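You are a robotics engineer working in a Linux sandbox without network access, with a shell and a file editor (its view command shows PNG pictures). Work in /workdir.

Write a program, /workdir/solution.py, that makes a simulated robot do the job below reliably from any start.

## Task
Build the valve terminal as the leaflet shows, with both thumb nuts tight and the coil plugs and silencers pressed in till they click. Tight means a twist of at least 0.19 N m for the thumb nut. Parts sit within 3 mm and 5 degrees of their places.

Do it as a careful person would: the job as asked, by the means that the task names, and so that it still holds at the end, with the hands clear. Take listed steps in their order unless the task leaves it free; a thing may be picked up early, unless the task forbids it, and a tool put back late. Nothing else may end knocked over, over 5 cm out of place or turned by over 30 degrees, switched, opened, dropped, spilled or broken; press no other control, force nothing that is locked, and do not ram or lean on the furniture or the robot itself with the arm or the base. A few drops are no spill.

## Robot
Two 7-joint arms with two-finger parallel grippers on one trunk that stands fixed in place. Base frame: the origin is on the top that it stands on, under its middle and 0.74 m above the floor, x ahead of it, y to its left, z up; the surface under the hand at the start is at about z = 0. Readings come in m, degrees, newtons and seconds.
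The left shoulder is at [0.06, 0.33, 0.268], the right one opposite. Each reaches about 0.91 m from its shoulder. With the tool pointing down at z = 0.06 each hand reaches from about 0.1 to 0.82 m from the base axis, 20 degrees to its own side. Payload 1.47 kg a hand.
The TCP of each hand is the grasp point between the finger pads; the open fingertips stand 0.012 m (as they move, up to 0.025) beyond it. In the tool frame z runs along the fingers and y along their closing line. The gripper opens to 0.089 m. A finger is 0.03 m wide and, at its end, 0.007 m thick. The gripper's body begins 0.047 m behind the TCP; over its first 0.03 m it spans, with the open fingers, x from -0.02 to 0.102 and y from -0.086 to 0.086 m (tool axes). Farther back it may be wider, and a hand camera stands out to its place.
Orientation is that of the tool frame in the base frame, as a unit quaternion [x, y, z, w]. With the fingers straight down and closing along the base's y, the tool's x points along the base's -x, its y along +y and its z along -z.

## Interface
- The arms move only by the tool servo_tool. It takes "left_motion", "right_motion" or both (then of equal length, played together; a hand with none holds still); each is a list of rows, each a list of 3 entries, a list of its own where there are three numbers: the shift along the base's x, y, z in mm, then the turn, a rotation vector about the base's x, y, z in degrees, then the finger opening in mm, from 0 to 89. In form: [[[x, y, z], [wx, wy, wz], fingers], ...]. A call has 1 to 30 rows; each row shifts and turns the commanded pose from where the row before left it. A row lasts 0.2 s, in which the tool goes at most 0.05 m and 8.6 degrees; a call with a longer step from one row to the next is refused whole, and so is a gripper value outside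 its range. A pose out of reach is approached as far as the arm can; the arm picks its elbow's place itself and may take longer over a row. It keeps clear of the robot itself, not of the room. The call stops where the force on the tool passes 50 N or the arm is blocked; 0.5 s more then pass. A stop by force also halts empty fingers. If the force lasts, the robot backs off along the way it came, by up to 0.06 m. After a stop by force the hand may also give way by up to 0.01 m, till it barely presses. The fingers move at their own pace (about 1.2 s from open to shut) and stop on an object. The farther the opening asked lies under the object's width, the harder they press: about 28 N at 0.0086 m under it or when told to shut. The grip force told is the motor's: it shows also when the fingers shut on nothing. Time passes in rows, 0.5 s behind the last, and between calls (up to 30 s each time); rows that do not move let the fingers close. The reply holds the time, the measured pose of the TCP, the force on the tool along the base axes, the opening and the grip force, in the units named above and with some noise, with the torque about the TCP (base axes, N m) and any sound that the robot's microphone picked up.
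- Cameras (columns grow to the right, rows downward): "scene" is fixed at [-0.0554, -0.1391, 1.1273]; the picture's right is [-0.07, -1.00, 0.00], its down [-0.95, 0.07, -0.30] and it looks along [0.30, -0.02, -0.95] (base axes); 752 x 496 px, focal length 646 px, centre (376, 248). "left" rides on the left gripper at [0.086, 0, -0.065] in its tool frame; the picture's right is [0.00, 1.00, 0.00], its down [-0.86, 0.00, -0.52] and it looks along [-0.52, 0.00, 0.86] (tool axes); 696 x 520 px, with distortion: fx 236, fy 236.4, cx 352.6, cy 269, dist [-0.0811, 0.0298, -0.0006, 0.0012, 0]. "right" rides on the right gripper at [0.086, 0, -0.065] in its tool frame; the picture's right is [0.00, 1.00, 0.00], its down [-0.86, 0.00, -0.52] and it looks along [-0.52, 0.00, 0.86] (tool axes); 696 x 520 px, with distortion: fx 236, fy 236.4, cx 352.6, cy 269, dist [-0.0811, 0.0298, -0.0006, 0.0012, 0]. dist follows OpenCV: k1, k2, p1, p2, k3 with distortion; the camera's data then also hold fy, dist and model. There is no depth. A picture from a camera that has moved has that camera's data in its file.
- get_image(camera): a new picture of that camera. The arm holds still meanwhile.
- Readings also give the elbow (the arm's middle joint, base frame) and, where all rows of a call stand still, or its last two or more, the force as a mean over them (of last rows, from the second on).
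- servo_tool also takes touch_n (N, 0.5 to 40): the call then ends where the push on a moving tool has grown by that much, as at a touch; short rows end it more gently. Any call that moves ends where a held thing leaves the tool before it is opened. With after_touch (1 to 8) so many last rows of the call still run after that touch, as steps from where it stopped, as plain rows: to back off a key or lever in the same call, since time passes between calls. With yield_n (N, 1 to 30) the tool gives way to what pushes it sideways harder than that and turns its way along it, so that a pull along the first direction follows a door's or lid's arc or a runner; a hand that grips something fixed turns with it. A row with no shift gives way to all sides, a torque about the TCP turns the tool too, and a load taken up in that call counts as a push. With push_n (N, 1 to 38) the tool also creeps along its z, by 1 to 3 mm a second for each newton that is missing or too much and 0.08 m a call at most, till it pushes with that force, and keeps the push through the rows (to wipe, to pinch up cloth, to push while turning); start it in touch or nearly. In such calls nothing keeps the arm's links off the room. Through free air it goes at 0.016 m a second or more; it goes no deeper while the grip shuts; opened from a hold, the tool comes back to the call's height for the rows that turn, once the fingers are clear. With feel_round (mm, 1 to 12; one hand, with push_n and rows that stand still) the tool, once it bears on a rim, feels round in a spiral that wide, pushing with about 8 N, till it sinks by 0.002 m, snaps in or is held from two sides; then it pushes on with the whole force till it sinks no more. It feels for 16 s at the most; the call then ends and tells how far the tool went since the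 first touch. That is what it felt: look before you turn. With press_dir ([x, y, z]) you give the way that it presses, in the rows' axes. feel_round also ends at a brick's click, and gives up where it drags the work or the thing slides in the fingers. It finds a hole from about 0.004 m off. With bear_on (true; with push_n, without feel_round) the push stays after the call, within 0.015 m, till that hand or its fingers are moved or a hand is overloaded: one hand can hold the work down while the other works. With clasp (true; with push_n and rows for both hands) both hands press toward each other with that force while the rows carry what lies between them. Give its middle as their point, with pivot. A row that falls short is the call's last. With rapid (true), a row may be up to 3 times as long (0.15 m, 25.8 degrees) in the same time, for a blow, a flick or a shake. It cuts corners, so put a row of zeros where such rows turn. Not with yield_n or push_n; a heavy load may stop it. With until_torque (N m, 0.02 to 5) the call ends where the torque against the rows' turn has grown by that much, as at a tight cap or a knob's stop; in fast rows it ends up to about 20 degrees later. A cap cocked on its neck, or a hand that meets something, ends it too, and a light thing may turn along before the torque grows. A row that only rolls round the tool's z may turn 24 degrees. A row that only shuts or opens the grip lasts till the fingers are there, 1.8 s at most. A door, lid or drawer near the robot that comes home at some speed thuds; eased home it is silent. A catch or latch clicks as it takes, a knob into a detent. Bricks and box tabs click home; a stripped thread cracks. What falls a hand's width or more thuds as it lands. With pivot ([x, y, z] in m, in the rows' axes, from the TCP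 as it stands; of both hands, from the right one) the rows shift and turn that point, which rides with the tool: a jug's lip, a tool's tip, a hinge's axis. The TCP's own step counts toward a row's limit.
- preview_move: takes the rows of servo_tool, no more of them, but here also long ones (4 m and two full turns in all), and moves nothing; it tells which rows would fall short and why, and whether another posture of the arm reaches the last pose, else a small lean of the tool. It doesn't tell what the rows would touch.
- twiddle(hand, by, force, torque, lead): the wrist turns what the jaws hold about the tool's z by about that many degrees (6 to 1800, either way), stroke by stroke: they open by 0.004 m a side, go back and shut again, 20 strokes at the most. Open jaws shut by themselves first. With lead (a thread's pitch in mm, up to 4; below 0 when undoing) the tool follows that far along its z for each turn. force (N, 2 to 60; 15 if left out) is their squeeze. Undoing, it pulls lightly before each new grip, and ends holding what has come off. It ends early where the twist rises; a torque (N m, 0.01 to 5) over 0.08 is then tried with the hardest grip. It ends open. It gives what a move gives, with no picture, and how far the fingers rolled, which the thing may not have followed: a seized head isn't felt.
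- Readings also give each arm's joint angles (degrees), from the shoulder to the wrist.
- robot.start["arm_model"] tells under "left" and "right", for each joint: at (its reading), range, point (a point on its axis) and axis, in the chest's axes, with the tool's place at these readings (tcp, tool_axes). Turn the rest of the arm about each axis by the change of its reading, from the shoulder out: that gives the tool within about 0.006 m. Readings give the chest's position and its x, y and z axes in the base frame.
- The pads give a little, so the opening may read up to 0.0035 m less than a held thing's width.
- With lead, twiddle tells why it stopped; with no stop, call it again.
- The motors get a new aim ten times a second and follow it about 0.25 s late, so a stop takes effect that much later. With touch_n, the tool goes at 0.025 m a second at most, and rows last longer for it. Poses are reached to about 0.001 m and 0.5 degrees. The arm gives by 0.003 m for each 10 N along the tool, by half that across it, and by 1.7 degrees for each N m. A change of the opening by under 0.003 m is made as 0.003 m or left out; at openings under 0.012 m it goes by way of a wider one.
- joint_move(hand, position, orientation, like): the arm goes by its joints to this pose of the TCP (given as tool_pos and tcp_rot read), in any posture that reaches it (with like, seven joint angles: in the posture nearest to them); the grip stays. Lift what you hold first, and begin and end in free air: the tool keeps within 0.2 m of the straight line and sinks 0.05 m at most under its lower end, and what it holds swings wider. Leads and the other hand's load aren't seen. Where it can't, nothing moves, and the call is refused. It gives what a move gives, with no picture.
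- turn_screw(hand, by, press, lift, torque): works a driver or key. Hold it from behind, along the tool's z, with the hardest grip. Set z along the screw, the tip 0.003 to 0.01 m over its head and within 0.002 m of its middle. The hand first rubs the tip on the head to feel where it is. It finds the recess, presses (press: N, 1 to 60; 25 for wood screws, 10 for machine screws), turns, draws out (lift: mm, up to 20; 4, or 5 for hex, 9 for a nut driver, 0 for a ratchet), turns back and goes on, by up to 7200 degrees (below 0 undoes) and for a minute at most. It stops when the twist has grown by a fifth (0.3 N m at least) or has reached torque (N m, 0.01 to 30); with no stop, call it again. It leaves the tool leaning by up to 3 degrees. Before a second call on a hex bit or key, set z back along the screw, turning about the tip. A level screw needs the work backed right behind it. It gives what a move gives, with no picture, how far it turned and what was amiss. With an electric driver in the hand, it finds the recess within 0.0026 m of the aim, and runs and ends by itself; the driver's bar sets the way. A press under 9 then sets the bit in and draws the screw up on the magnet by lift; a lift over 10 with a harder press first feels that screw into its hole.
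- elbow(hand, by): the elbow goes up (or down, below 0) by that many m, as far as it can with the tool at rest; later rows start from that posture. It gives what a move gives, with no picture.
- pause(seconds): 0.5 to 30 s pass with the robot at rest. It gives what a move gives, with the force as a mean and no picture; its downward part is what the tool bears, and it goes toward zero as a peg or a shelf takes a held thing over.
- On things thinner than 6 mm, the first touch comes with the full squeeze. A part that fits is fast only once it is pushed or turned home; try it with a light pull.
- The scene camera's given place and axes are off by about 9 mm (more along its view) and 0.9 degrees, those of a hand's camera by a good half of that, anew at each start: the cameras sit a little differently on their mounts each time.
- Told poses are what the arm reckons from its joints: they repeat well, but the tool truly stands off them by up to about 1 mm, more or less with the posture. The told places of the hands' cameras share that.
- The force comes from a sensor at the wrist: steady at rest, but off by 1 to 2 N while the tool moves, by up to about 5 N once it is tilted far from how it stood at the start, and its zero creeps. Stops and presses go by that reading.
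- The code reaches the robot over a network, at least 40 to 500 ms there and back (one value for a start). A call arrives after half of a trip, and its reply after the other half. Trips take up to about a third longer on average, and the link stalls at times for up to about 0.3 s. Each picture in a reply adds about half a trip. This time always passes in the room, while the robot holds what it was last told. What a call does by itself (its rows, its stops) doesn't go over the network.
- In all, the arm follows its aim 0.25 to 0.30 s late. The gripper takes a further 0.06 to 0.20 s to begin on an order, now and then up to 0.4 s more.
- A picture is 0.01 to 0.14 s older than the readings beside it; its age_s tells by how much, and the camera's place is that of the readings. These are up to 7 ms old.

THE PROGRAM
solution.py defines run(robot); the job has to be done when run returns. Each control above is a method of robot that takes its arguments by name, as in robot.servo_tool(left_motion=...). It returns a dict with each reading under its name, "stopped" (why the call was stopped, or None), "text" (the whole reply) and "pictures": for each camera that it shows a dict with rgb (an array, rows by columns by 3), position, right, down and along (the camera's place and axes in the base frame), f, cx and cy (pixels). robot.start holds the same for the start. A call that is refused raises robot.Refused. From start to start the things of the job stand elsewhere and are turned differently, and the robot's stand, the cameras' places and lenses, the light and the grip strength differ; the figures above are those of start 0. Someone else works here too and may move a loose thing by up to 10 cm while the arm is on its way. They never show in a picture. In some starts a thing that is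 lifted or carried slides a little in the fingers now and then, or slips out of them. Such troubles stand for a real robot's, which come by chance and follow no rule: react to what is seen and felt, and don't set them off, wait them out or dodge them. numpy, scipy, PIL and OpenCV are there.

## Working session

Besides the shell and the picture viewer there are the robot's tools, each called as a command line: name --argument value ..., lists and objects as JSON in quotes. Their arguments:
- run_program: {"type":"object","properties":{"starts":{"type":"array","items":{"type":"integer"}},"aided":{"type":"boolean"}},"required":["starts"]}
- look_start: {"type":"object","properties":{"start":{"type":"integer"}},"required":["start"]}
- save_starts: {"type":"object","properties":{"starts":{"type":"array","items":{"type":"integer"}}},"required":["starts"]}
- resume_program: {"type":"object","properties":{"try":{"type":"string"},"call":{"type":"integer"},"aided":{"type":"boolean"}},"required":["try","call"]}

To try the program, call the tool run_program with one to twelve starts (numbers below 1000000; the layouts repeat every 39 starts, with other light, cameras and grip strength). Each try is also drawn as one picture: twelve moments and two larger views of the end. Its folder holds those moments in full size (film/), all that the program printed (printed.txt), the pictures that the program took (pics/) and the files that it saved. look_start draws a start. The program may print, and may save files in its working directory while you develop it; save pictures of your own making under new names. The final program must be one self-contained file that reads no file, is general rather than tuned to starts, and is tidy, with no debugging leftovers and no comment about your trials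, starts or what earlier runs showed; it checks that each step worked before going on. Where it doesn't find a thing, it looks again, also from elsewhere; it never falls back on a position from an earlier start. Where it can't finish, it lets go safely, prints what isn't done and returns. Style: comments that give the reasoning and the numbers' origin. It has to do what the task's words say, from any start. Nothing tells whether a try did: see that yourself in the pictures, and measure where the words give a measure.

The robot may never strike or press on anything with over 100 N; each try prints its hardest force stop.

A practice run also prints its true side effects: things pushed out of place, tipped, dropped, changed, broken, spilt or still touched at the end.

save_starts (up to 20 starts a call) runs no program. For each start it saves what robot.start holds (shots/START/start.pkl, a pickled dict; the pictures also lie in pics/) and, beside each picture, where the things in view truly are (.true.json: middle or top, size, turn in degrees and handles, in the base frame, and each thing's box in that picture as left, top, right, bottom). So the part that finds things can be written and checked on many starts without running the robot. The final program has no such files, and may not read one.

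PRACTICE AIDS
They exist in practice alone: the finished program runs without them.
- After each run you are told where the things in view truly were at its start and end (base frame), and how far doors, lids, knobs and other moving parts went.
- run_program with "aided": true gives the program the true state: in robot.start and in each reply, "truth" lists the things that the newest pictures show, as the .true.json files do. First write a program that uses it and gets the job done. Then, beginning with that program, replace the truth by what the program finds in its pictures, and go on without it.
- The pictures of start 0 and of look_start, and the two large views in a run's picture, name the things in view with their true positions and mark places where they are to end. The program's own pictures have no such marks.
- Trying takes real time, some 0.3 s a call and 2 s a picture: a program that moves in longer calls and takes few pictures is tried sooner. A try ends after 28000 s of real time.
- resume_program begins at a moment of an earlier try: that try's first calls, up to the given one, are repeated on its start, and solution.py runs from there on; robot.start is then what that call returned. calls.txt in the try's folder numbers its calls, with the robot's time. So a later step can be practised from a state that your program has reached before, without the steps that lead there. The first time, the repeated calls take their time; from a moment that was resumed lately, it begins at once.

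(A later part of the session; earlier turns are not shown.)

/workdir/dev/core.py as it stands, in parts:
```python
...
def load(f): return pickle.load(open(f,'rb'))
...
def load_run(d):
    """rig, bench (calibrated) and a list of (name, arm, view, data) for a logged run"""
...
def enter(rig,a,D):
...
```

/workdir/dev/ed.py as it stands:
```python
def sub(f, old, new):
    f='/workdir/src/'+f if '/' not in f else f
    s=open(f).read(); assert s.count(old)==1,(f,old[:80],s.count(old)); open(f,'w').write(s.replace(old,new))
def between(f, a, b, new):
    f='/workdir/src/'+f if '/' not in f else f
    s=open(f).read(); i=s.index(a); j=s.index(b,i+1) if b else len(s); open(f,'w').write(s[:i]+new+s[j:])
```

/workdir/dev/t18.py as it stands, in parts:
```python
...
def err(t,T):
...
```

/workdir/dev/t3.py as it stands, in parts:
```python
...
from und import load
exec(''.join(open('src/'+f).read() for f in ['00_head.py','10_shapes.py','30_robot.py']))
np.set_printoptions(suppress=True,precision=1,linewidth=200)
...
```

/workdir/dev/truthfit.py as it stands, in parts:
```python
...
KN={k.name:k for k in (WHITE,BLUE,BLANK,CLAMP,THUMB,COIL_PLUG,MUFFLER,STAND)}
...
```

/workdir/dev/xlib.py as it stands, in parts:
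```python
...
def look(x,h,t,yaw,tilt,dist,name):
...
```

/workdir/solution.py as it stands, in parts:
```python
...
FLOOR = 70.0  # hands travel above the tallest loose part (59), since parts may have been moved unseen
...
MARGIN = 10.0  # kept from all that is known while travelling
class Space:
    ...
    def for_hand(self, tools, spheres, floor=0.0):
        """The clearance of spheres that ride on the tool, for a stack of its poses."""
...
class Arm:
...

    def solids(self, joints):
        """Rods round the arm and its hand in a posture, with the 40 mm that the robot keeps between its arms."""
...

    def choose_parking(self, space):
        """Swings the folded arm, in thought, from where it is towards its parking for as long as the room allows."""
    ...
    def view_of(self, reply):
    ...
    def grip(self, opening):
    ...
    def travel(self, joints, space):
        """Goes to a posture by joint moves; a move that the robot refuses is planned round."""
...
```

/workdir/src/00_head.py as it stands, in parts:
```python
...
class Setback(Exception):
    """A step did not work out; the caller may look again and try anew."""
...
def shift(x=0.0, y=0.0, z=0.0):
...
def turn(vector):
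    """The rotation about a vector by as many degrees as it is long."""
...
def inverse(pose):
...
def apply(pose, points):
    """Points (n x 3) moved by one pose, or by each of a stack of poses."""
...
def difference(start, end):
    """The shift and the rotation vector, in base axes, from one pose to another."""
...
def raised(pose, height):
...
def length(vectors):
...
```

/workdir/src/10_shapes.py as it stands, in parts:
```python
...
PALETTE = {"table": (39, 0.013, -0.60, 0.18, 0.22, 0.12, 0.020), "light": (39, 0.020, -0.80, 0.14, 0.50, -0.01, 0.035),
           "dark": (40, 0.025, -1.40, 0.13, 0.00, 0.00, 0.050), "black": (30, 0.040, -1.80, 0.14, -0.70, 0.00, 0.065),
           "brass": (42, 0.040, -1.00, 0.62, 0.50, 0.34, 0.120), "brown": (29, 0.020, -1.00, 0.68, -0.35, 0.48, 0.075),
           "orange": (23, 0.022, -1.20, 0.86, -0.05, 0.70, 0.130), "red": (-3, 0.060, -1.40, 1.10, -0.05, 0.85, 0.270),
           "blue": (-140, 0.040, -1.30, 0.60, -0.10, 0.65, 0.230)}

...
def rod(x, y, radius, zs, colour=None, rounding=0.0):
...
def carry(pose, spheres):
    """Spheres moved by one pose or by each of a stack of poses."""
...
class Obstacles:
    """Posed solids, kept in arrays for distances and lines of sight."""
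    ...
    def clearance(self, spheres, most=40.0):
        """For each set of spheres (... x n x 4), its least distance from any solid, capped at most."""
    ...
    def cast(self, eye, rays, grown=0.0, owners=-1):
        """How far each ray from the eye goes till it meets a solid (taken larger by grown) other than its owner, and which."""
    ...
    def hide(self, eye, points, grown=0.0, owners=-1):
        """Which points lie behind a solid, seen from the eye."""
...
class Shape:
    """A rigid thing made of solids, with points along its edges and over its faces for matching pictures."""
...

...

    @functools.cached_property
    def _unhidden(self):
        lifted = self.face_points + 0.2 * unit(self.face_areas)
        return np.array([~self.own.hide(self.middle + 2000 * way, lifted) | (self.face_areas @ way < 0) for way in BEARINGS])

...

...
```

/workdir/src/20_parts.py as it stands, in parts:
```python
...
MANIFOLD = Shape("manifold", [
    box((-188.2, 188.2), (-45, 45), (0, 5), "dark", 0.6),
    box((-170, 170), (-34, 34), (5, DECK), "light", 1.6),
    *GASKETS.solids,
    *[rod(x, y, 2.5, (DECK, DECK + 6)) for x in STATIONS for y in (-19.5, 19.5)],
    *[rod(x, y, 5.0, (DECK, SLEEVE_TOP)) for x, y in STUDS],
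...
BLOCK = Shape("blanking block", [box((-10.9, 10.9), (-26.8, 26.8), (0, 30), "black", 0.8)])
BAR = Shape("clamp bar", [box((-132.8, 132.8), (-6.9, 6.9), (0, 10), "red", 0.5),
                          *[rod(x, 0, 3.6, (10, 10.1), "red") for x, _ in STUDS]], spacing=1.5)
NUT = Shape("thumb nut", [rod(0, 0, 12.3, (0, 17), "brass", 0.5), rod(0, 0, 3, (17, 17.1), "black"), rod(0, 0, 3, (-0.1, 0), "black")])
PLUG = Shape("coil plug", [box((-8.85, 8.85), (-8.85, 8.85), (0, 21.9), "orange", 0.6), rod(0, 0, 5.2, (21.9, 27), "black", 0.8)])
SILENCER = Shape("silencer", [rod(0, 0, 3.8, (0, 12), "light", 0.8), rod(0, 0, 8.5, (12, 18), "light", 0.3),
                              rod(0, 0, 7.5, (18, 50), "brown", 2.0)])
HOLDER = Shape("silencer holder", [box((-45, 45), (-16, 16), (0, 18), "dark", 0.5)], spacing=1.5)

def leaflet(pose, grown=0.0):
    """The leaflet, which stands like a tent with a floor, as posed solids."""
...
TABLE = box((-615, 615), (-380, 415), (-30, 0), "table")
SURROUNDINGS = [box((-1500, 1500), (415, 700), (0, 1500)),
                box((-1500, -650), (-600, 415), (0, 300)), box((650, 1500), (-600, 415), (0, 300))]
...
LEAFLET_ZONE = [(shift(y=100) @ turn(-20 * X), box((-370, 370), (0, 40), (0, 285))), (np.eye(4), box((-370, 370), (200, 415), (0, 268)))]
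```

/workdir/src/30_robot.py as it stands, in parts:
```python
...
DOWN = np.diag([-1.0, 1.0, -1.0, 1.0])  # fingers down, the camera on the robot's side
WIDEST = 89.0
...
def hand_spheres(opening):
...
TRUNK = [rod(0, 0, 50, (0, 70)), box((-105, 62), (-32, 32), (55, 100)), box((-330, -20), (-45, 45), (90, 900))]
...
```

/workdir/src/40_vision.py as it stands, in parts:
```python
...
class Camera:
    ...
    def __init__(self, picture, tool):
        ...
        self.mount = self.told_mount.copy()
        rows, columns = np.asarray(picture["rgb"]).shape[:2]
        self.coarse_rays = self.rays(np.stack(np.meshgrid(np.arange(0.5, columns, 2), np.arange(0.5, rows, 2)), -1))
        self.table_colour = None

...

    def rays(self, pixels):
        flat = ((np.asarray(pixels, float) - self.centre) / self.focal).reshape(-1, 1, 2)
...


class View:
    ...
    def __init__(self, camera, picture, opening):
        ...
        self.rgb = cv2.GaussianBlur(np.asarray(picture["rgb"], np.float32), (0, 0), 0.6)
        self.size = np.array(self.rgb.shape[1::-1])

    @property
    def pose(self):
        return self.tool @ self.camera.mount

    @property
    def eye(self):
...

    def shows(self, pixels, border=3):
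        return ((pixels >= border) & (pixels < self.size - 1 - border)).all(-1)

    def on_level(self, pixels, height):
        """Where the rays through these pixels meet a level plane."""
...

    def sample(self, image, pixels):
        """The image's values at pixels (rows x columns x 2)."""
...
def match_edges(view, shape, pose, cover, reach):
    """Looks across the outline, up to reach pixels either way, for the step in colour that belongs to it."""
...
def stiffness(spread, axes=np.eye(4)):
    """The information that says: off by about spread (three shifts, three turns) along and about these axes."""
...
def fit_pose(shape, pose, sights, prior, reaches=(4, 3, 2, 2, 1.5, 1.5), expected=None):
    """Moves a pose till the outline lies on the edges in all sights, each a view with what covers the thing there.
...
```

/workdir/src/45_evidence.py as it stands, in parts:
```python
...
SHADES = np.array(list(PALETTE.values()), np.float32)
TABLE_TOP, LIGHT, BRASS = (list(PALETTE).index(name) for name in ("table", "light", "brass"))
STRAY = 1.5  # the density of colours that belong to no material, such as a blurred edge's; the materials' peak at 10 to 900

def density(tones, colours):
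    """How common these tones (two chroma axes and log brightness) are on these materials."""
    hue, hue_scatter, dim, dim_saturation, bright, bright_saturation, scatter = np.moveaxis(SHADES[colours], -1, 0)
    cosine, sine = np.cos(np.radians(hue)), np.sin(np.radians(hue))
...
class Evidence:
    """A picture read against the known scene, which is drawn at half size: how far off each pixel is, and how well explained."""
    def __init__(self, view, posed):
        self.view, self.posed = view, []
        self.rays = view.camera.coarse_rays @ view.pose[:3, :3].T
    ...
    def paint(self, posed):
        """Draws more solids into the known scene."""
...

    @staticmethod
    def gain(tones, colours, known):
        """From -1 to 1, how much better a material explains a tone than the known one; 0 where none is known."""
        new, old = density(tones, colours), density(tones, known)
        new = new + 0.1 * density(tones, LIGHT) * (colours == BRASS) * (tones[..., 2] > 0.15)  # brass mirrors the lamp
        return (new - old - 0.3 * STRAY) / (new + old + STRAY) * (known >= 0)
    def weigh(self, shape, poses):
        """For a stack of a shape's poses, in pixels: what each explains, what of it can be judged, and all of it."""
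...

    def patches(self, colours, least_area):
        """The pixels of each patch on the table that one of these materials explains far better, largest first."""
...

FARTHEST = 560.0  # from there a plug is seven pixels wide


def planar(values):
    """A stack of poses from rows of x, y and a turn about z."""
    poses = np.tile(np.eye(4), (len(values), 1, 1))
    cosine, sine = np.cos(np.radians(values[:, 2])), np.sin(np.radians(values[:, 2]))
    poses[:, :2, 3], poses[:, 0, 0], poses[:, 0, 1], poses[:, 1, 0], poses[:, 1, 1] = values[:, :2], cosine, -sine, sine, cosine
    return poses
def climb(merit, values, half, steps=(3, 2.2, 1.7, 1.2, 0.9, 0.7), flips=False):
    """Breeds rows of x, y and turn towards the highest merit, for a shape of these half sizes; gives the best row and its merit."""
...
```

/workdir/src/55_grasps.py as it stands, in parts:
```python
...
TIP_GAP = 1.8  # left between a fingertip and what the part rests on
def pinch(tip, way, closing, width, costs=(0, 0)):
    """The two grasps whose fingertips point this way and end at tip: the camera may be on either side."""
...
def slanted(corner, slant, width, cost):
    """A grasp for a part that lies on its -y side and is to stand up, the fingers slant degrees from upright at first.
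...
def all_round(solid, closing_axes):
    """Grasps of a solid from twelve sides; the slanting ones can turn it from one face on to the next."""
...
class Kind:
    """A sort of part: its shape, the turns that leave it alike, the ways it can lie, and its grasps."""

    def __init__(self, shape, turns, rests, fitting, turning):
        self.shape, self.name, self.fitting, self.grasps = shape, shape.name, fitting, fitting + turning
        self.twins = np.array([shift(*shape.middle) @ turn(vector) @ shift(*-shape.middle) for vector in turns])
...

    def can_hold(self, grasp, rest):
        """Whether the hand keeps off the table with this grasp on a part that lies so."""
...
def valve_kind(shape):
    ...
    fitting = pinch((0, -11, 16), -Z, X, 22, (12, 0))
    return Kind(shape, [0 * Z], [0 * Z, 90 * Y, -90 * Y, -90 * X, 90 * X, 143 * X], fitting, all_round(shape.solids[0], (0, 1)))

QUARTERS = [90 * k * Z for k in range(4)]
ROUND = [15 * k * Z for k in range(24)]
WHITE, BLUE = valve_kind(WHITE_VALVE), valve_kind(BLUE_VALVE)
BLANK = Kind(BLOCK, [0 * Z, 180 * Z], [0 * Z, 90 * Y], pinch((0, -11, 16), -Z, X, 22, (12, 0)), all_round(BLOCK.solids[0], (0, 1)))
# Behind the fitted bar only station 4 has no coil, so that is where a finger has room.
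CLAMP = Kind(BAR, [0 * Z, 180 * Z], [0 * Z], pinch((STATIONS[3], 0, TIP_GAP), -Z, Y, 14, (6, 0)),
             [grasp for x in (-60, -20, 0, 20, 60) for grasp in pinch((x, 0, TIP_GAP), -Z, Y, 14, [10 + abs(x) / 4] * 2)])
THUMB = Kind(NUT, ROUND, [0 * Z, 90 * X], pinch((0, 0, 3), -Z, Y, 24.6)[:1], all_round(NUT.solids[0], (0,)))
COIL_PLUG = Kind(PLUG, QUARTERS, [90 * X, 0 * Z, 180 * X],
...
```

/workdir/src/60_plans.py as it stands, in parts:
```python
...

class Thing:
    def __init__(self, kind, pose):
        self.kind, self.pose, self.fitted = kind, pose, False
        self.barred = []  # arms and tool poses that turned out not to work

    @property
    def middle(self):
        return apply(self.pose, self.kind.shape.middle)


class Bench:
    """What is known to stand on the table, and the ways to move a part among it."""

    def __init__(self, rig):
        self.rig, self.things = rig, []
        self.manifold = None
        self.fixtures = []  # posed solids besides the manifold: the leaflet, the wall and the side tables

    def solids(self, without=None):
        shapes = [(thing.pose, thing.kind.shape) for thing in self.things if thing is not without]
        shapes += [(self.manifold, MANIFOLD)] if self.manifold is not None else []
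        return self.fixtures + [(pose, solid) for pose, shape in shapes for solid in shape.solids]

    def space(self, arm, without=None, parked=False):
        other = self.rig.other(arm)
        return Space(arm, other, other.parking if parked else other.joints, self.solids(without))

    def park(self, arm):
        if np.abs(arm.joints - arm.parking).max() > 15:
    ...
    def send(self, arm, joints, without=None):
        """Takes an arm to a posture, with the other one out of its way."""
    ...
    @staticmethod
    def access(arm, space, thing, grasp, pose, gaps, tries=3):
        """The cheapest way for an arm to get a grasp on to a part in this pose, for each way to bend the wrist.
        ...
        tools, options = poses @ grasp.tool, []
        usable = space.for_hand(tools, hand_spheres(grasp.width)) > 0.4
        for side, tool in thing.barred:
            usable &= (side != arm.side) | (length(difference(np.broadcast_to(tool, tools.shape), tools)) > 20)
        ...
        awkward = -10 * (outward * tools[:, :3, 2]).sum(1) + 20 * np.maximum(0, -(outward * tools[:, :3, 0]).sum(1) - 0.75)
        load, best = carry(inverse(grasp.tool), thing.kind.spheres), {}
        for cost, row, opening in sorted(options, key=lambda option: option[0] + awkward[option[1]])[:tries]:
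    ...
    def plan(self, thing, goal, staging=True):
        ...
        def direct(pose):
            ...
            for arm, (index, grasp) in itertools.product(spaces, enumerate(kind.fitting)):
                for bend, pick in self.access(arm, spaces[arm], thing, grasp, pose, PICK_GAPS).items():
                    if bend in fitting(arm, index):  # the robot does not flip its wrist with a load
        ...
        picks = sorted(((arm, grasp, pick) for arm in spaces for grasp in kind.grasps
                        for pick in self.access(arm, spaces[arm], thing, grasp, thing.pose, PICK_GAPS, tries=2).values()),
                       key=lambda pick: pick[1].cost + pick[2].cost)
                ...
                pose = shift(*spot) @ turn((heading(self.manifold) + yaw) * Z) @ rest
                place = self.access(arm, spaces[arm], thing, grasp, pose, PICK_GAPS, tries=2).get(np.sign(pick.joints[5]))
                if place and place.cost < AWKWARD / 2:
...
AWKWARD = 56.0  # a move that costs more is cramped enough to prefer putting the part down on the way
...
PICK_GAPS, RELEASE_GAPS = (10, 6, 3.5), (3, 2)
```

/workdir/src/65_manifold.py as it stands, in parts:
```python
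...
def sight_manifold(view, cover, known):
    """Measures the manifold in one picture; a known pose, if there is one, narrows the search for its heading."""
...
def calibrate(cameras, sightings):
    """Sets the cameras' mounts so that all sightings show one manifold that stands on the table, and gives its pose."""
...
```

```bash
cd /workdir; python - <<'EOF'
import sys; sys.path.insert(0,'dev')
from ed import *
between('20_parts.py','NUT = Shape','PLUG = ','''NUT = Shape("thumb nut", [rod(0, 0, 12.3, (5.2, 17), "brass", 0.5), rod(0, 0, 7, (0, 5.2), "brass"),
                          rod(0, 0, 3, (17, 17.1), "black"), rod(0, 0, 3, (-0.1, 0), "black")])
''')
between('20_parts.py','SILENCER = Shape','HOLDER = ','''STEM = 13.7
SILENCER = Shape("silencer", [rod(0, 0, 2.9, (0, STEM), "light", 0.8), rod(0, 0, 8.4, (STEM, 20.4), "light", 0.3),
                              rod(0, 0, 7.7, (20.4, 35), "brown", 0.3), rod(0, 0, 7.2, (35, 49.5), "brown", 1.5)])
''')
sub('10_shapes.py','''           "blue": (-140, 0.040, -1.30, 0.60, -0.10, 0.65, 0.230)}''','''           "blue": (-140, 0.040, -1.30, 0.60, -0.10, 0.65, 0.230), "glint": (55, 0.050, 0.25, 0.20, 0.70, 0.05, 0.150)}''')
sub('45_evidence.py','''new + 0.1 * density(tones, LIGHT) * (colours == BRASS) * (tones[..., 2] > 0.15)  # brass mirrors the lamp''','''new + 0.5 * density(tones, GLINT) * (colours == BRASS)  # brass mirrors the lamp''')
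sub('45_evidence.py','''TABLE_TOP, LIGHT, BRASS = (list(PALETTE).index(name) for name in ("table", "light", "brass"))''','''TABLE_TOP, LIGHT, BRASS, GLINT = (list(PALETTE).index(name) for name in ("table", "light", "brass", "glint"))''')
# camera size / shows
sub('40_vision.py','''        rows, columns = np.asarray(picture["rgb"]).shape[:2]
''','''        self.size = columns, rows = np.array(np.shape(picture["rgb"])[1::-1])
''')
sub('40_vision.py','''    def rays(self, pixels):''','''    def shows(self, pixels, border=3):
        return ((pixels >= border) & (pixels < self.size - 1 - border)).all(-1)

    def rays(self, pixels):''')
sub('40_vision.py','''        self.size = np.array(self.rgb.shape[1::-1])
''','''        self.shows, self.size = camera.shows, camera.size
''')
between('40_vision.py','''    def shows(self, pixels, border=3):
        return ((pixels >= border) & (pixels < self.size - 1 - border)).all(-1)

    def on_level''','''    def sample(''','''    def scale(self, point):
        """Pixels per mm at a point."""
        return self.camera.focal[0] / length(point - self.eye)

''')
open('src/40_vision.py','a').write('''

def support(view, shape, pose, cover):
    """The share of a shape's visible outline that lies on edges in the picture."""
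    match = match_edges(view, shape, pose, cover, 2)
    slack = 0.6 + 0.25 * view.scale(apply(pose, shape.middle))  # grain, and what the shape is off by
    return (match.weights * (np.abs(match.misses) < slack)).sum() / max(len(match.misses), 10)
''')
between('45_evidence.py','    def patches(','FARTHEST = ','''    def appraise(self, shape, pose):
        explained, judged, whole = (area[0] for area in self.weigh(shape, pose[None]))
        share = judged / max(whole, 1)
        return Appraisal(explained / max(judged, 1), share, self.view.scale(apply(pose, shape.middle)) * share ** 2)

    def patches(self, colours):
        """The patches on the table that one of these materials explains far better, each as its area and its pixels."""
        table = (self.colours == TABLE_TOP) & (self.depth < FARTHEST)
        # Round each known outline lies a fringe of blur, and of what the drawing misses.
        table = cv2.erode(table.astype(np.uint8), np.ones((3, 3))) > 0
        if colours not in self.masks:
            self.masks[colours] = np.zeros(self.shape, np.uint8)
            gains = [self.gain(self.coarse_tones[table], list(PALETTE).index(colour), TABLE_TOP) for colour in colours]
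            self.masks[colours][table] = np.max(gains, 0) > 0.5
        labels = cv2.connectedComponents(cv2.morphologyEx(self.masks[colours] * table, cv2.MORPH_OPEN, np.ones((2, 2))))[1].ravel()
        camera = self.view.camera
        sides = 2 * self.depth.ravel().clip(0, FARTHEST) * camera.coarse_rays[:, 2] ** 1.5 / camera.focal[0]
        return [(area, np.flatnonzero(labels == k)) for k, area in enumerate(np.bincount(labels, sides ** 2)) if k and area > 50]


''')
sub('45_evidence.py','''FARTHEST = 560.0  # from there a plug is seven pixels wide


''','')
sub('45_evidence.py','''

def density(''','''FARTHEST = 560.0  # from there a plug is seven pixels wide

# How a picture bears out a pose: the fit of its colours from -1 to 1, the share of it that shows,
# and how sharply it is seen (pixels per mm, marked down if partly hidden).
Appraisal = namedtuple("Appraisal", "fit share sharpness")


def density(''')
sub('45_evidence.py','self.view, self.posed = view, []','self.view, self.posed, self.masks = view, [], {}')

# kinds: counts, further rests and grasps
between('55_grasps.py','THUMB = Kind',None,'''THUMB = Kind(NUT, 2, ROUND, [0 * Z, 90 * X, 180 * X], pinch((0, 0, 3), -Z, Y, 24.6)[:1], all_round(NUT.solids[0], (0,)))
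# Where a lying plug or silencer has no room at its sides, it can be taken by its ends.
COIL_PLUG = Kind(PLUG, 4, QUARTERS, [90 * X, 0 * Z, 180 * X],
                 slanted((TIP_GAP - 9, 17), 55, 18, 0) + slanted((TIP_GAP - 9, 21), 45, 18, 3) + pinch((0, 0, 6), -Z, X, 18)[:1],
                 all_round(PLUG.solids[0], (0,)) + pinch((0, TIP_GAP - 9, 13.5), -Y, Z, 27, (25, 25)))
MUFFLER = Kind(SILENCER, 2, ROUND, [93 * X, 180 * X],
               slanted((TIP_GAP - 7.7, 33), 55, 15.4, 0) + slanted((TIP_GAP - 7.7, 37), 45, 15.4, 3),
               all_round(rod(0, 0, 7.7, (20.4, 49.5)), (0,)) + pinch((0, -5, 24.8), -Y, Z, 49.5, (25, 25)))
STAND = Kind(HOLDER, 1, [0 * Z, 180 * Z], [0 * Z], [], [])
KINDS = [WHITE, BLUE, BLANK, CLAMP, THUMB, COIL_PLUG, MUFFLER, STAND]
''')
sub('55_grasps.py','def __init__(self, shape, turns, rests, fitting, turning):\n        self.shape, self.name, self.fitting, self.grasps = shape, shape.name, fitting, fitting + turning','def __init__(self, shape, count, turns, rests, fitting, turning):\n        self.shape, self.name, self.count = shape, shape.name, count\n        self.fitting, self.grasps = fitting, fitting + turning')
sub('55_grasps.py','Kind(shape, [0 * Z]','Kind(shape, 2, [0 * Z]')
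sub('55_grasps.py','Kind(BLOCK, [','Kind(BLOCK, 1, [')
sub('55_grasps.py','Kind(BAR, [','Kind(BAR, 1, [')
sub('55_grasps.py','its shape, the turns','its shape, how many there are, the turns')
sub('55_grasps.py','''    def can_hold(''','''    def twin_near(self, pose, other):
        """Of the poses that look like this one, the one turned most like the other."""
        poses = pose @ self.twins
        return poses[(poses[:, :3, :3] * other[:3, :3]).sum((1, 2)).argmax()]

    def can_hold(''')

# bench
between('60_plans.py','class Thing:','class Bench:','''class Thing:
    """A part at a pose, with how sharply and how surely it was last seen there."""

    def __init__(self, kind, pose):
        self.kind, self.pose, self.fitted = kind, pose, False
        self.sharpness = self.trust = 0.0

    @property
    def middle(self):
        return apply(self.pose, self.kind.shape.middle)

    @property
    def solids(self):
        return [(self.pose, solid) for solid in self.kind.shape.solids]


''')
between('60_plans.py','        self.fixtures = []','    def space(','''        self.fixtures = []  # posed solids besides the manifold: the leaflet, the wall and the side tables
        self.barred = []  # arms with tool poses that turned out not to work

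    def solids(self, without=None):
        posed = self.fixtures + [solid for thing in self.things if thing is not without for solid in thing.solids]
        return posed + [(self.manifold, solid) for solid in MANIFOLD.solids if self.manifold is not None]

    def loose(self, kind):
        return [thing for thing in self.things if thing.kind is kind and not thing.fitted]

''')
between('60_plans.py','    @staticmethod\n    def access','        usable = ','''    def access(self, arm, space, kind, grasp, poses, gaps, tries=3):
        """The cheapest way for an arm to get a grasp on to a part in one of some poses, for each way to bend the wrist.

        The gaps are what the fingers may stand open on each side of the part, the wider ones preferred.
        """
        tools, options = poses @ grasp.tool, []
''')
sub('60_plans.py','in thing.barred:','in self.barred:')
sub('60_plans.py','carry(inverse(grasp.tool), thing.kind.spheres), {}','carry(inverse(grasp.tool), kind.spheres), {}')
sub('60_plans.py','''        @functools.cache
        def fitting(arm, index):
            return self.access(arm, spaces[arm], thing, kind.fitting[index], goal, RELEASE_GAPS)
''','''        def access(arm, grasp, pose, gaps=PICK_GAPS, tries=3):
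            return self.access(arm, spaces[arm], kind, grasp, pose @ kind.twins, gaps, tries)

        @functools.cache
        def fitting(arm, index):
            return access(arm, kind.fitting[index], goal, RELEASE_GAPS)
''')
sub('60_plans.py','self.access(arm, spaces[arm], thing, grasp, pose, PICK_GAPS).items()','access(arm, grasp, pose).items()')
sub('60_plans.py','self.access(arm, spaces[arm], thing, grasp, thing.pose, PICK_GAPS, tries=2)','access(arm, grasp, thing.pose, tries=2)')
sub('60_plans.py','self.access(arm, spaces[arm], thing, grasp, pose, PICK_GAPS, tries=2)','access(arm, grasp, pose, tries=2)')
EOF
cat > src/68_reading.py <<'EOF'
# ---------------------------------------------------------------- finding parts in a picture

# The materials that betray a part on the table, the least patch of them (mm2) that counts, and the parts that may be behind it.
SEEDS = [(("red",), 150, [CLAMP]), (("blue",), 60, [BLUE]), (("orange", "brown", "brass"), 50, [COIL_PLUG, MUFFLER, THUMB]),
         (("light", "dark", "black"), 150, [WHITE, BLUE, BLANK, STAND])]
ON_TABLE = stiffness((3, 3, 0.01, 0.01, 0.01, 8))


def refine(view, thing, cover, prior):
    """Fits a thing to the edges, which may lie up to 2.2 mm off at first, and gives their support."""
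    shape, reach = thing.kind.shape, max(2, 2.2 * view.scale(thing.middle))
    thing.pose = fit_pose(shape, thing.pose, [(view, cover)], prior, np.geomspace(reach, 1.5, 5))
    return support(view, shape, thing.pose, cover)


def identify(evidence, patch, kinds, upset, level=0.0):
    """The part of one of these kinds, lying on this level, that best explains a patch, and its support.

    A part is taken to lie as it was laid out unless the picture clearly says otherwise or its kind is among the upset.
    """
    view, chance, found = evidence.view, np.random.default_rng(0), []
    for kind in kinds:
        shape = kind.shape
        for order, rest in enumerate(raised(np.array(kind.rests), level)):
            odds, count = (1, 400) if order == 0 else (0.95, 400) if kind in upset else (0.75, 120)
            # Each guess lays some point of the part, turned some way, on some pixel of the patch.
            guesses = np.column_stack([np.zeros((count, 2)), np.linspace(0, 360, count)])
            points = apply(planar(guesses) @ rest, chance.choice(shape.face_points, (count, 1)))[:, 0]
            rays = evidence.rays[chance.choice(patch, count)]
            guesses[:, :2] = (view.eye + rays * (points - view.eye)[:, 2:] / rays[:, 2:] - points)[:, :2]
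            best, area = climb(lambda values: evidence.weigh(shape, planar(values) @ rest)[0], guesses,
                               np.abs(rest[:3, :3]) @ shape.bounds.half, flips=True)
            found.append((odds * area, Thing(kind, planar(best[None])[0] @ rest)))
    found.sort(key=lambda each: -each[0])
    cover = Obstacles(evidence.posed)
    rivals = [(area, thing, refine(view, thing, cover, ON_TABLE)) for area, thing in found[:3] if area >= 0.7 * max(found[0][0], 0)]
    return max(rivals, key=lambda rival: rival[0] * (0.5 + rival[2]), default=(0, None, 0))[1:]


def detect(evidence, wanted, upset):
    """The parts of the wanted kinds that a picture shows besides its known scene, the largest patches taken first."""
    found, tried = [], {colours: np.zeros(len(evidence.rays), bool) for colours, _, _ in SEEDS}
    for _ in range(24):
        patches = [(area, patch, colours, kinds) for colours, least, kinds in SEEDS if wanted.intersection(kinds)
                   for area, patch in evidence.patches(colours) if area > least and tried[colours][patch].mean() < 0.5]
        if not patches:
            break
        _, patch, colours, kinds = max(patches, key=lambda each: each[0])
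        tried[colours][patch] = True
        thing, backing = identify(evidence, patch, [kind for kind in kinds if kind in wanted], upset)
        if thing:
            seen = evidence.appraise(thing.kind.shape, thing.pose)
            room = Obstacles(evidence.posed).clearance(carry(thing.pose, thing.kind.spheres))
            # True parts fit by 0.4 to 0.85 with a support of 0.5 to 1; shadows and slivers of other things fail in one of these.
            if min(seen.fit / 0.25, backing / 0.4, (seen.fit + backing) / 0.9, seen.share / 0.4) > 1 and room > -4:
                thing.sharpness, thing.trust = seen.sharpness, seen.fit + backing + min(seen.sharpness, 1)
                evidence.paint(thing.solids)
                found.append(thing)
    return found
EOF
cat > src/70_lookout.py <<'EOF'
# ---------------------------------------------------------------- looking about

Viewpoint = namedtuple("Viewpoint", "cost arm joints tool")
GRID = np.stack(np.meshgrid(np.arange(-600.0, 601, 20), np.arange(-370.0, 401, 20), [8.0]), -1)[:, :, 0]  # over the table


class Lookout:
    """Takes the pictures, and keeps what the bench knows in step with them."""

    def __init__(self, bench):
        self.bench, self.rig = bench, bench.rig
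        self.sightings, self.sheets = [], []
        self.upset = set()  # kinds of which a part may have fallen over
        self.doubt = np.ones(GRID.shape[:2])  # how much it is worth looking at each cell of the grid

    def viewpoints(self, arm, point, height, ahead):
        """From all round, easy postures with the fingers down that have a point this far below and ahead of the camera."""
        space, mount = self.bench.space(arm, parked=True), arm.camera.told_mount
        place = shift(-ahead, 0, height) @ DOWN @ shift(*-mount[:3, 3])
        tools = np.array([shift(*point) @ turn(yaw * Z) @ place for yaw in range(0, 360, 30)])
        found = []
        for tool in tools[space.for_hand(tools, hand_spheres(WIDEST), FLOOR - MARGIN) > MARGIN + 2]:
            eye = (tool @ mount)[:3, 3]
            if not any(solids.hide(eye, point[None])[0] for solids in (space.room, space.column)):
                joints, cost = arm.reach([tool], space).get(1, (None, np.inf))
                if cost < AWKWARD:  # the arm that is out already saves parking it
                    found.append(Viewpoint(cost + 10 * (not self.rig.other(arm).parked), arm, joints, tool))
        return found

    def visit(self, options, cost=lambda option: option.cost):
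        """Takes a picture from the best viewpoint that the arm gets to; gives the arm and the view, or None."""
        for option in sorted(options, key=cost)[:4]:
            try:
                self.bench.send(option.arm, option.joints, opening=WIDEST)
                return option.arm, option.arm.look()
            except Setback:
                continue
        return None

    # ------------------------------------------------ the fixed scene

    def sight(self, arm, view):
        """Measures the manifold in a picture and adjusts it, and the cameras, to all measures so far."""
        cover = Obstacles((view.tool, solid) for solid in arm.cover(12))
        sighting = sight_manifold(view, cover, self.bench.manifold)
        if sighting:
            self.sightings.append(sighting)
            self.bench.manifold = calibrate([each.camera for each in self.rig.arms], self.sightings)

    def begin(self):
        """Finds the manifold, has each camera see it from all sides to learn where that camera sits, and reads these views."""
        bench, views = self.bench, [(arm, arm.view_of(self.rig.robot.start)) for arm in self.rig.arms]
        for arm, view in views:
            self.sight(arm, view)
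        if bench.manifold is None:
            self.seek_manifold()
        bench.fixtures = [(bench.manifold, solid) for solid in SURROUNDINGS]
        bench.fixtures += [(bench.manifold @ pose, solid) for pose, solid in LEAFLET_ZONE]
        for arm in self.rig.arms:
            arm.choose_parking(bench.space(arm, parked=True))
        for arm in self.rig.arms[::-1]:
            options = [option for x in (-45, 45) for option in self.viewpoints(arm, apply(bench.manifold, (x, 0, 45)), 210, 100)]
            for _ in range(7):
                if sum(sighting.view.camera is arm.camera for sighting in self.sightings) > 3:
                    break
                taken = np.array([view.tool for each, view in views if each is arm])

                def sameness(option):
                    steps = difference(taken, np.broadcast_to(option.tool, taken.shape))
                    return option.cost - (0.1 * length(steps[:, :2]).clip(0, 150) + 0.6 * length(steps[:, 3:]).clip(0, 70)).min()

                if seen := self.visit(options, sameness):
                    views.append(seen)
                    self.sight(*seen)
        self.find_leaflet(views)
        for arm, view in views[2:]:
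            self.observe(arm, view)

    def seek_manifold(self):
        """Looks for the manifold from well above the leaflet, over the middle of each arm's reach."""
        for arm, y, yaw in itertools.product(self.rig.arms, (0, 150, -150), (0, 40, -40)):
            tool = shift(300, y, 400) @ turn(yaw * Z) @ DOWN
            options = [Viewpoint(cost, arm, joints, tool) for joints, cost in arm.reach([tool], self.bench.space(arm, parked=True)).values()]
            if seen := self.visit(options):
                self.sight(*seen)
            if self.bench.manifold is not None:
                return
        raise Setback("the manifold is nowhere to be seen")

    def find_leaflet(self, views):
        """Fits the leaflet to where paper hides the table, and keeps the arms off its true place from then on."""
        bench, samples = self.bench, []
        for arm, view in views:
            evidence = self.evidence(arm, view, [])
            pixels = np.flatnonzero(evidence.colours == TABLE_TOP)[::17]
            gains = evidence.gain(evidence.coarse_tones.reshape(-1, 3)[pixels], LIGHT, TABLE_TOP)
            samples.append((view.eye, evidence.rays[pixels], gains))

        def paper(values):
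            tents = [Obstacles(leaflet(pose)[1:]) for pose in bench.manifold @ planar(values)]
            return np.array([sum(gains[tent.cast(eye, rays)[1] >= 0].sum() for eye, rays, gains in samples) for tent in tents])

        guesses = np.array(list(itertools.product(range(-150, 151, 60), range(215, 320, 25), range(-16, 17, 8))), float)
        best, _ = climb(paper, guesses, np.array([210, 100]), steps=(10, 6, 4, 3, 2, 1))
        self.sheets = leaflet(bench.manifold @ planar(best[None])[0], grown=6)
        bench.fixtures = [(bench.manifold, solid) for solid in SURROUNDINGS] + self.sheets

    # ------------------------------------------------ the parts

    def scene(self, arm, tool, things):
        """What an arm's camera has before it: the fixed scene, the robot, and these things."""
        posed = [(self.bench.manifold, solid) for solid in [TABLE] + MANIFOLD.solids] + self.sheets
        posed += [(tool, solid) for solid in arm.cover(2.5)]
        posed += [(np.eye(4), solid) for solid in TRUNK + [solid for each in self.rig.arms for solid in each.chain.column]]
        return posed + [solid for thing in things for solid in thing.solids]

    def evidence(self, arm, view, things):
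        return Evidence(view, self.scene(arm, view.tool, things))

    def covered(self, arm, tool):
        """Which cells of the grid an arm's camera sees from this tool pose, near enough to be sure of a plug."""
        eye, cells = tool @ arm.camera.mount, apply(self.bench.manifold, GRID.reshape(-1, 3))
        seen = arm.camera.shows(arm.camera.pixels(apply(inverse(eye), cells)), 15) & (length(cells - eye[:3, 3]) < 450)
        seen[seen] = ~Obstacles(self.scene(arm, tool, self.bench.things)).hide(eye[:3, 3], cells[seen], grown=3)
        return seen.reshape(GRID.shape[:2])

    def observe(self, arm, view):
        """Reads a picture: a part that it gainsays, or shows much better than before, is found anew."""
        things = self.bench.things
        evidence, doubted = self.evidence(arm, view, [thing for thing in things if thing.fitted]), []
        for thing in sorted((thing for thing in things if not thing.fitted), key=lambda thing: length(thing.middle - view.eye)):
            seen = evidence.appraise(thing.kind.shape, thing.pose)
            judged = seen.share > 0.4 and length(thing.middle - view.eye) < FARTHEST - 60
            if judged and (seen.fit < 0.1 or seen.sharpness > 1.25 * thing.sharpness):
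                doubted.append((thing, seen))
            else:
                evidence.paint(thing.solids)
        wanted = {kind for kind in KINDS if sum(thing.kind is kind and thing.fitted for thing in things) < kind.count}
        fresh = detect(evidence, wanted, self.upset)
        taken = Obstacles(solid for thing in fresh for solid in thing.solids)
        for thing, seen in doubted:
            if seen.fit < 0 or taken.clearance(carry(thing.pose, thing.kind.spheres)) < -3:
                things.remove(thing)
                self.suspect(thing.middle, 0.3 * (seen.fit < 0))
        things += fresh
        for kind in KINDS:  # where there seem to be too many, the least sure are old places or illusions
            ranked = sorted((thing for thing in things if thing.kind is kind),
                            key=lambda thing: -thing.trust - 9 * thing.fitted - 0.5 * (thing in fresh))
            for thing in ranked[kind.count:]:
                things.remove(thing)
        self.doubt[self.covered(arm, view.tool)] *= 0.15

    def suspect(self, point, weight=1.0):
        """Makes the next search begin round this point."""
        self.doubt += weight * np.exp(-0.5 * (length((apply(self.bench.manifold, GRID) - point)[..., :2]) / 90) ** 2)

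    def search(self):
        """Takes and reads one more picture, of the part of the table that is most in doubt."""
        bench, cells = self.bench, apply(self.bench.manifold, GRID)
        body = Obstacles(self.scene(self.rig.arms[0], raised(DOWN, 1000), bench.things)[1:])
        free = body.clearance(np.dstack([cells, np.zeros(cells.shape[:2])])[..., None, :]) > 8
        # Parts are laid out within reach, and seldom behind the leaflet or at the table's rim.
        worth = free * np.exp(-(length(GRID[..., :2] / (560, 330)) / 1.1) ** 4)
        for _ in range(8):
            most = cv2.GaussianBlur(self.doubt * worth, (0, 0), 3) * free
            point = cells.reshape(-1, 3)[most.argmax()]
            options = [option for arm in self.rig.arms for height, ahead in ((250, 70), (230, 210))
                       for option in self.viewpoints(arm, point, height, ahead)]
            stake = (self.doubt * worth * (length(cells - point) < 300)).sum()
            seen = self.visit(options, lambda option: option.cost
                              - 80 * (self.doubt * worth)[self.covered(option.arm, option.tool)].sum() / stake)
            self.doubt[length(cells - point) < 70] *= 0.3
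            if seen:
                return self.observe(*seen)
        raise Setback("the arms find no place to look from")

    def survey(self):
        """Looks about till the whole kit is known, so that no hand comes down on a part unseen."""
        for _ in range(10):
            if len(self.bench.things) < sum(kind.count for kind in KINDS):
                self.search()

    def find(self, kind):
        """The loose parts of a kind, searched for if none is known."""
        for _ in range(14):
            if self.bench.loose(kind):
                return self.bench.loose(kind)
            self.search()
        raise Setback(f"no {kind.name} is to be found")

    def inspect(self, thing):
        """Looks at a part from close by, since its heading or even its kind may be wrong if it was only seen from afar."""
        point = thing.middle * (1, 1, 0) + (2 * thing.middle[2] + 3) * Z
        for height, ahead in ((165, 70), (190, 150), (260, 60)):
            if seen := self.visit([option for arm in self.rig.arms for option in self.viewpoints(arm, point, height, ahead)]):
                return self.observe(*seen)
        return None
EOF
python - <<'EOF'
import sys; sys.path.insert(0,'dev')
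from ed import *
between('60_plans.py','    def park(','    def access(','''    def send(self, arm, joints, without=None, opening=None):
        """Takes an arm to a posture, with the other one out of its way."""
        other = self.rig.other(arm)
        if not other.parked:
            other.travel(other.parking, self.space(other))
        if opening is not None and abs(opening - arm.asked) > 0.5:
            arm.grip(opening)
        arm.travel(joints, self.space(arm, without))

''')
sub('50_motion.py','''    def solids(self, joints):''','''    @property
    def parked(self):
        return np.abs(self.joints - self.parking).max() < 15

    def solids(self, joints):''')
EOF
cat > dev/t23.py <<'EOF'
from t18 import *
for d in sorted(glob.glob('runs/020*'))[int(sys.argv[1])::2]:
    rig,b,pics=load_run(d); th,lf=load(d+'/things.pkl'); lo=Lookout(b); T=[Thing(KN[k],p) for k,p in th]
    lo.sheets=leaflet(shift(1000*lf[0]['centre'][0],1000*lf[0]['centre'][1])@turn(lf[0]['yaw']*Z),6); print(d,len(T)); o=''
    for n,a,D in pics:
        v=enter(rig,a,D); t0=time.time(); lo.observe(a,v); E=[(err(t,T),t) for t in b.things]
        o+=' | %s %.1fs %d'%(n[1:3],time.time()-t0,len(E))+''.join(' [%s e%.0f a%.0f sh%.2f]'%(t.kind.name[:5],e[0],e[1],t.sharpness) for e,t in E if e[0]>8 or e[1]>15)
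    print(o)
EOF
export OMP_NUM_THREADS=1 OPENBLAS_NUM_THREADS=1; python dev/t23.py 0 > /tmp/n.txt & python dev/t23.py 1; wait; cat /tmp/n.txt
```

```text
runs/020_start15 15
 | 01 3.6s 5 [coil  e9 a171 sh0.20] | 02 4.1s 10 [coil  e9 a171 sh0.20] | 03 3.0s 13 | 04 0.2s 13 | 05 2.2s 13 | 06 0.9s 14 | 07 0.6s 14 | 08 2.2s 14 | 09 0.2s 14 | 10 0.3s 14 | 11 0.6s 14 | 12 0.4s 14 | 13 3.0s 15 [silen e1 a103 sh0.24]
runs/020_start2 15
 | 01 7.3s 11 [coil  e5 a179 sh0.62] | 02 4.2s 13 [coil  e5 a179 sh0.62] | 03 4.5s 13 | 04 2.5s 13 | 05 1.2s 13 | 06 0.3s 13 | 07 1.0s 14 | 08 1.1s 14 | 09 1.1s 15 | 10 2.1s 15 | 11 0.2s 15 | 12 1.7s 15 | 13 1.9s 15 | 14 2.3s 15 | 15 0.2s 15 | 16 1.5s 15 | 17 4.0s 15 | 18 0.2s 15
runs/020_start5 15
 | 01 5.4s 7 | 02 3.5s 11 | 03 1.3s 11 | 04 0.7s 11 | 05 0.2s 11 | 06 1.9s 12 [coil  e9 a79 sh0.44] | 07 1.5s 13 [coil  e9 a79 sh0.44] | 08 2.1s 13 [coil  e9 a79 sh0.44] | 09 0.2s 13 [coil  e9 a79 sh0.44] | 10 1.5s 13 [coil  e9 a79 sh0.44] | 11 1.1s 13 [coil  e9 a79 sh0.44] | 12 0.2s 13 [coil  e9 a79 sh0.44] | 13 1.3s 13 [coil  e9 a79 sh0.44] | 14 3.3s 13 [coil  e9 a79 sh0.44] | 15 2.1s 15 | 16 0.2s 15 | 17 0.9s 14 | 18 1.5s 15
runs/020_start0 15
 | 01 5.7s 7 | 02 4.1s 11 [coil  e2 a94 sh0.15] | 03 0.9s 11 | 04 1.5s 12 | 05 0.7s 12 | 06 1.2s 12 | 07 0.2s 12 | 08 1.3s 13 | 09 1.8s 13 | 10 1.4s 13 | 11 0.2s 13 | 12 1.2s 15 [coil  e8 a90 sh0.14] | 13 0.2s 15 [coil  e8 a90 sh0.14] | 14 2.0s 15 | 15 1.0s 15 | 16 1.1s 15
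runs/020_start16 15
 | 01 3.4s 5 | 02 3.5s 9 | 03 3.9s 11 [coil  e5 a105 sh0.49] | 04 0.6s 11 [coil  e5 a105 sh0.49] | 05 0.2s 11 [coil  e5 a105 sh0.49] | 06 0.8s 12 [coil  e5 a105 sh0.49] | 07 0.3s 12 [coil  e5 a105 sh0.49] | 08 0.3s 12 [coil  e5 a105 sh0.49] | 09 0.3s 12 [coil  e5 a105 sh0.49] | 10 0.1s 12 [coil  e5 a105 sh0.49] | 11 2.5s 13 | 12 2.0s 13 | 13 0.2s 13 | 14 2.3s 13 | 15 2.0s 15 | 16 1.4s 15 | 17 0.6s 15
runs/020_start4 15
 | 01 6.5s 10 [coil  e7 a90 sh0.57] [coil  e5 a175 sh0.45] | 02 3.3s 13 [coil  e7 a90 sh0.57] [coil  e5 a175 sh0.45] | 03 0.5s 14 [coil  e7 a90 sh0.57] [coil  e5 a175 sh0.45] | 04 0.6s 14 [coil  e7 a90 sh0.57] [coil  e5 a175 sh0.45] | 05 0.2s 14 [coil  e7 a90 sh0.57] [coil  e5 a175 sh0.45] | 06 0.2s 14 [coil  e7 a90 sh0.57] [coil  e5 a175 sh0.45] | 07 0.2s 14 [coil  e7 a90 sh0.57] [coil  e5 a175 sh0.45] | 08 1.6s 14 [coil  e7 a90 sh0.57] [coil  e5 a175 sh0.45] | 09 0.2s 14 [coil  e7 a90 sh0.57] [coil  e5 a175 sh0.45] | 10 2.5s 14 [coil  e5 a175 sh0.45] | 11 0.2s 14 [coil  e5 a175 sh0.45] | 12 1.7s 14 [coil  e5 a175 sh0.45] | 13 1.2s 15 | 14 1.3s 15 | 15 4.1s 15 | 16 2.1s 15 | 17 1.3s 15 | 18 0.2s 15
```

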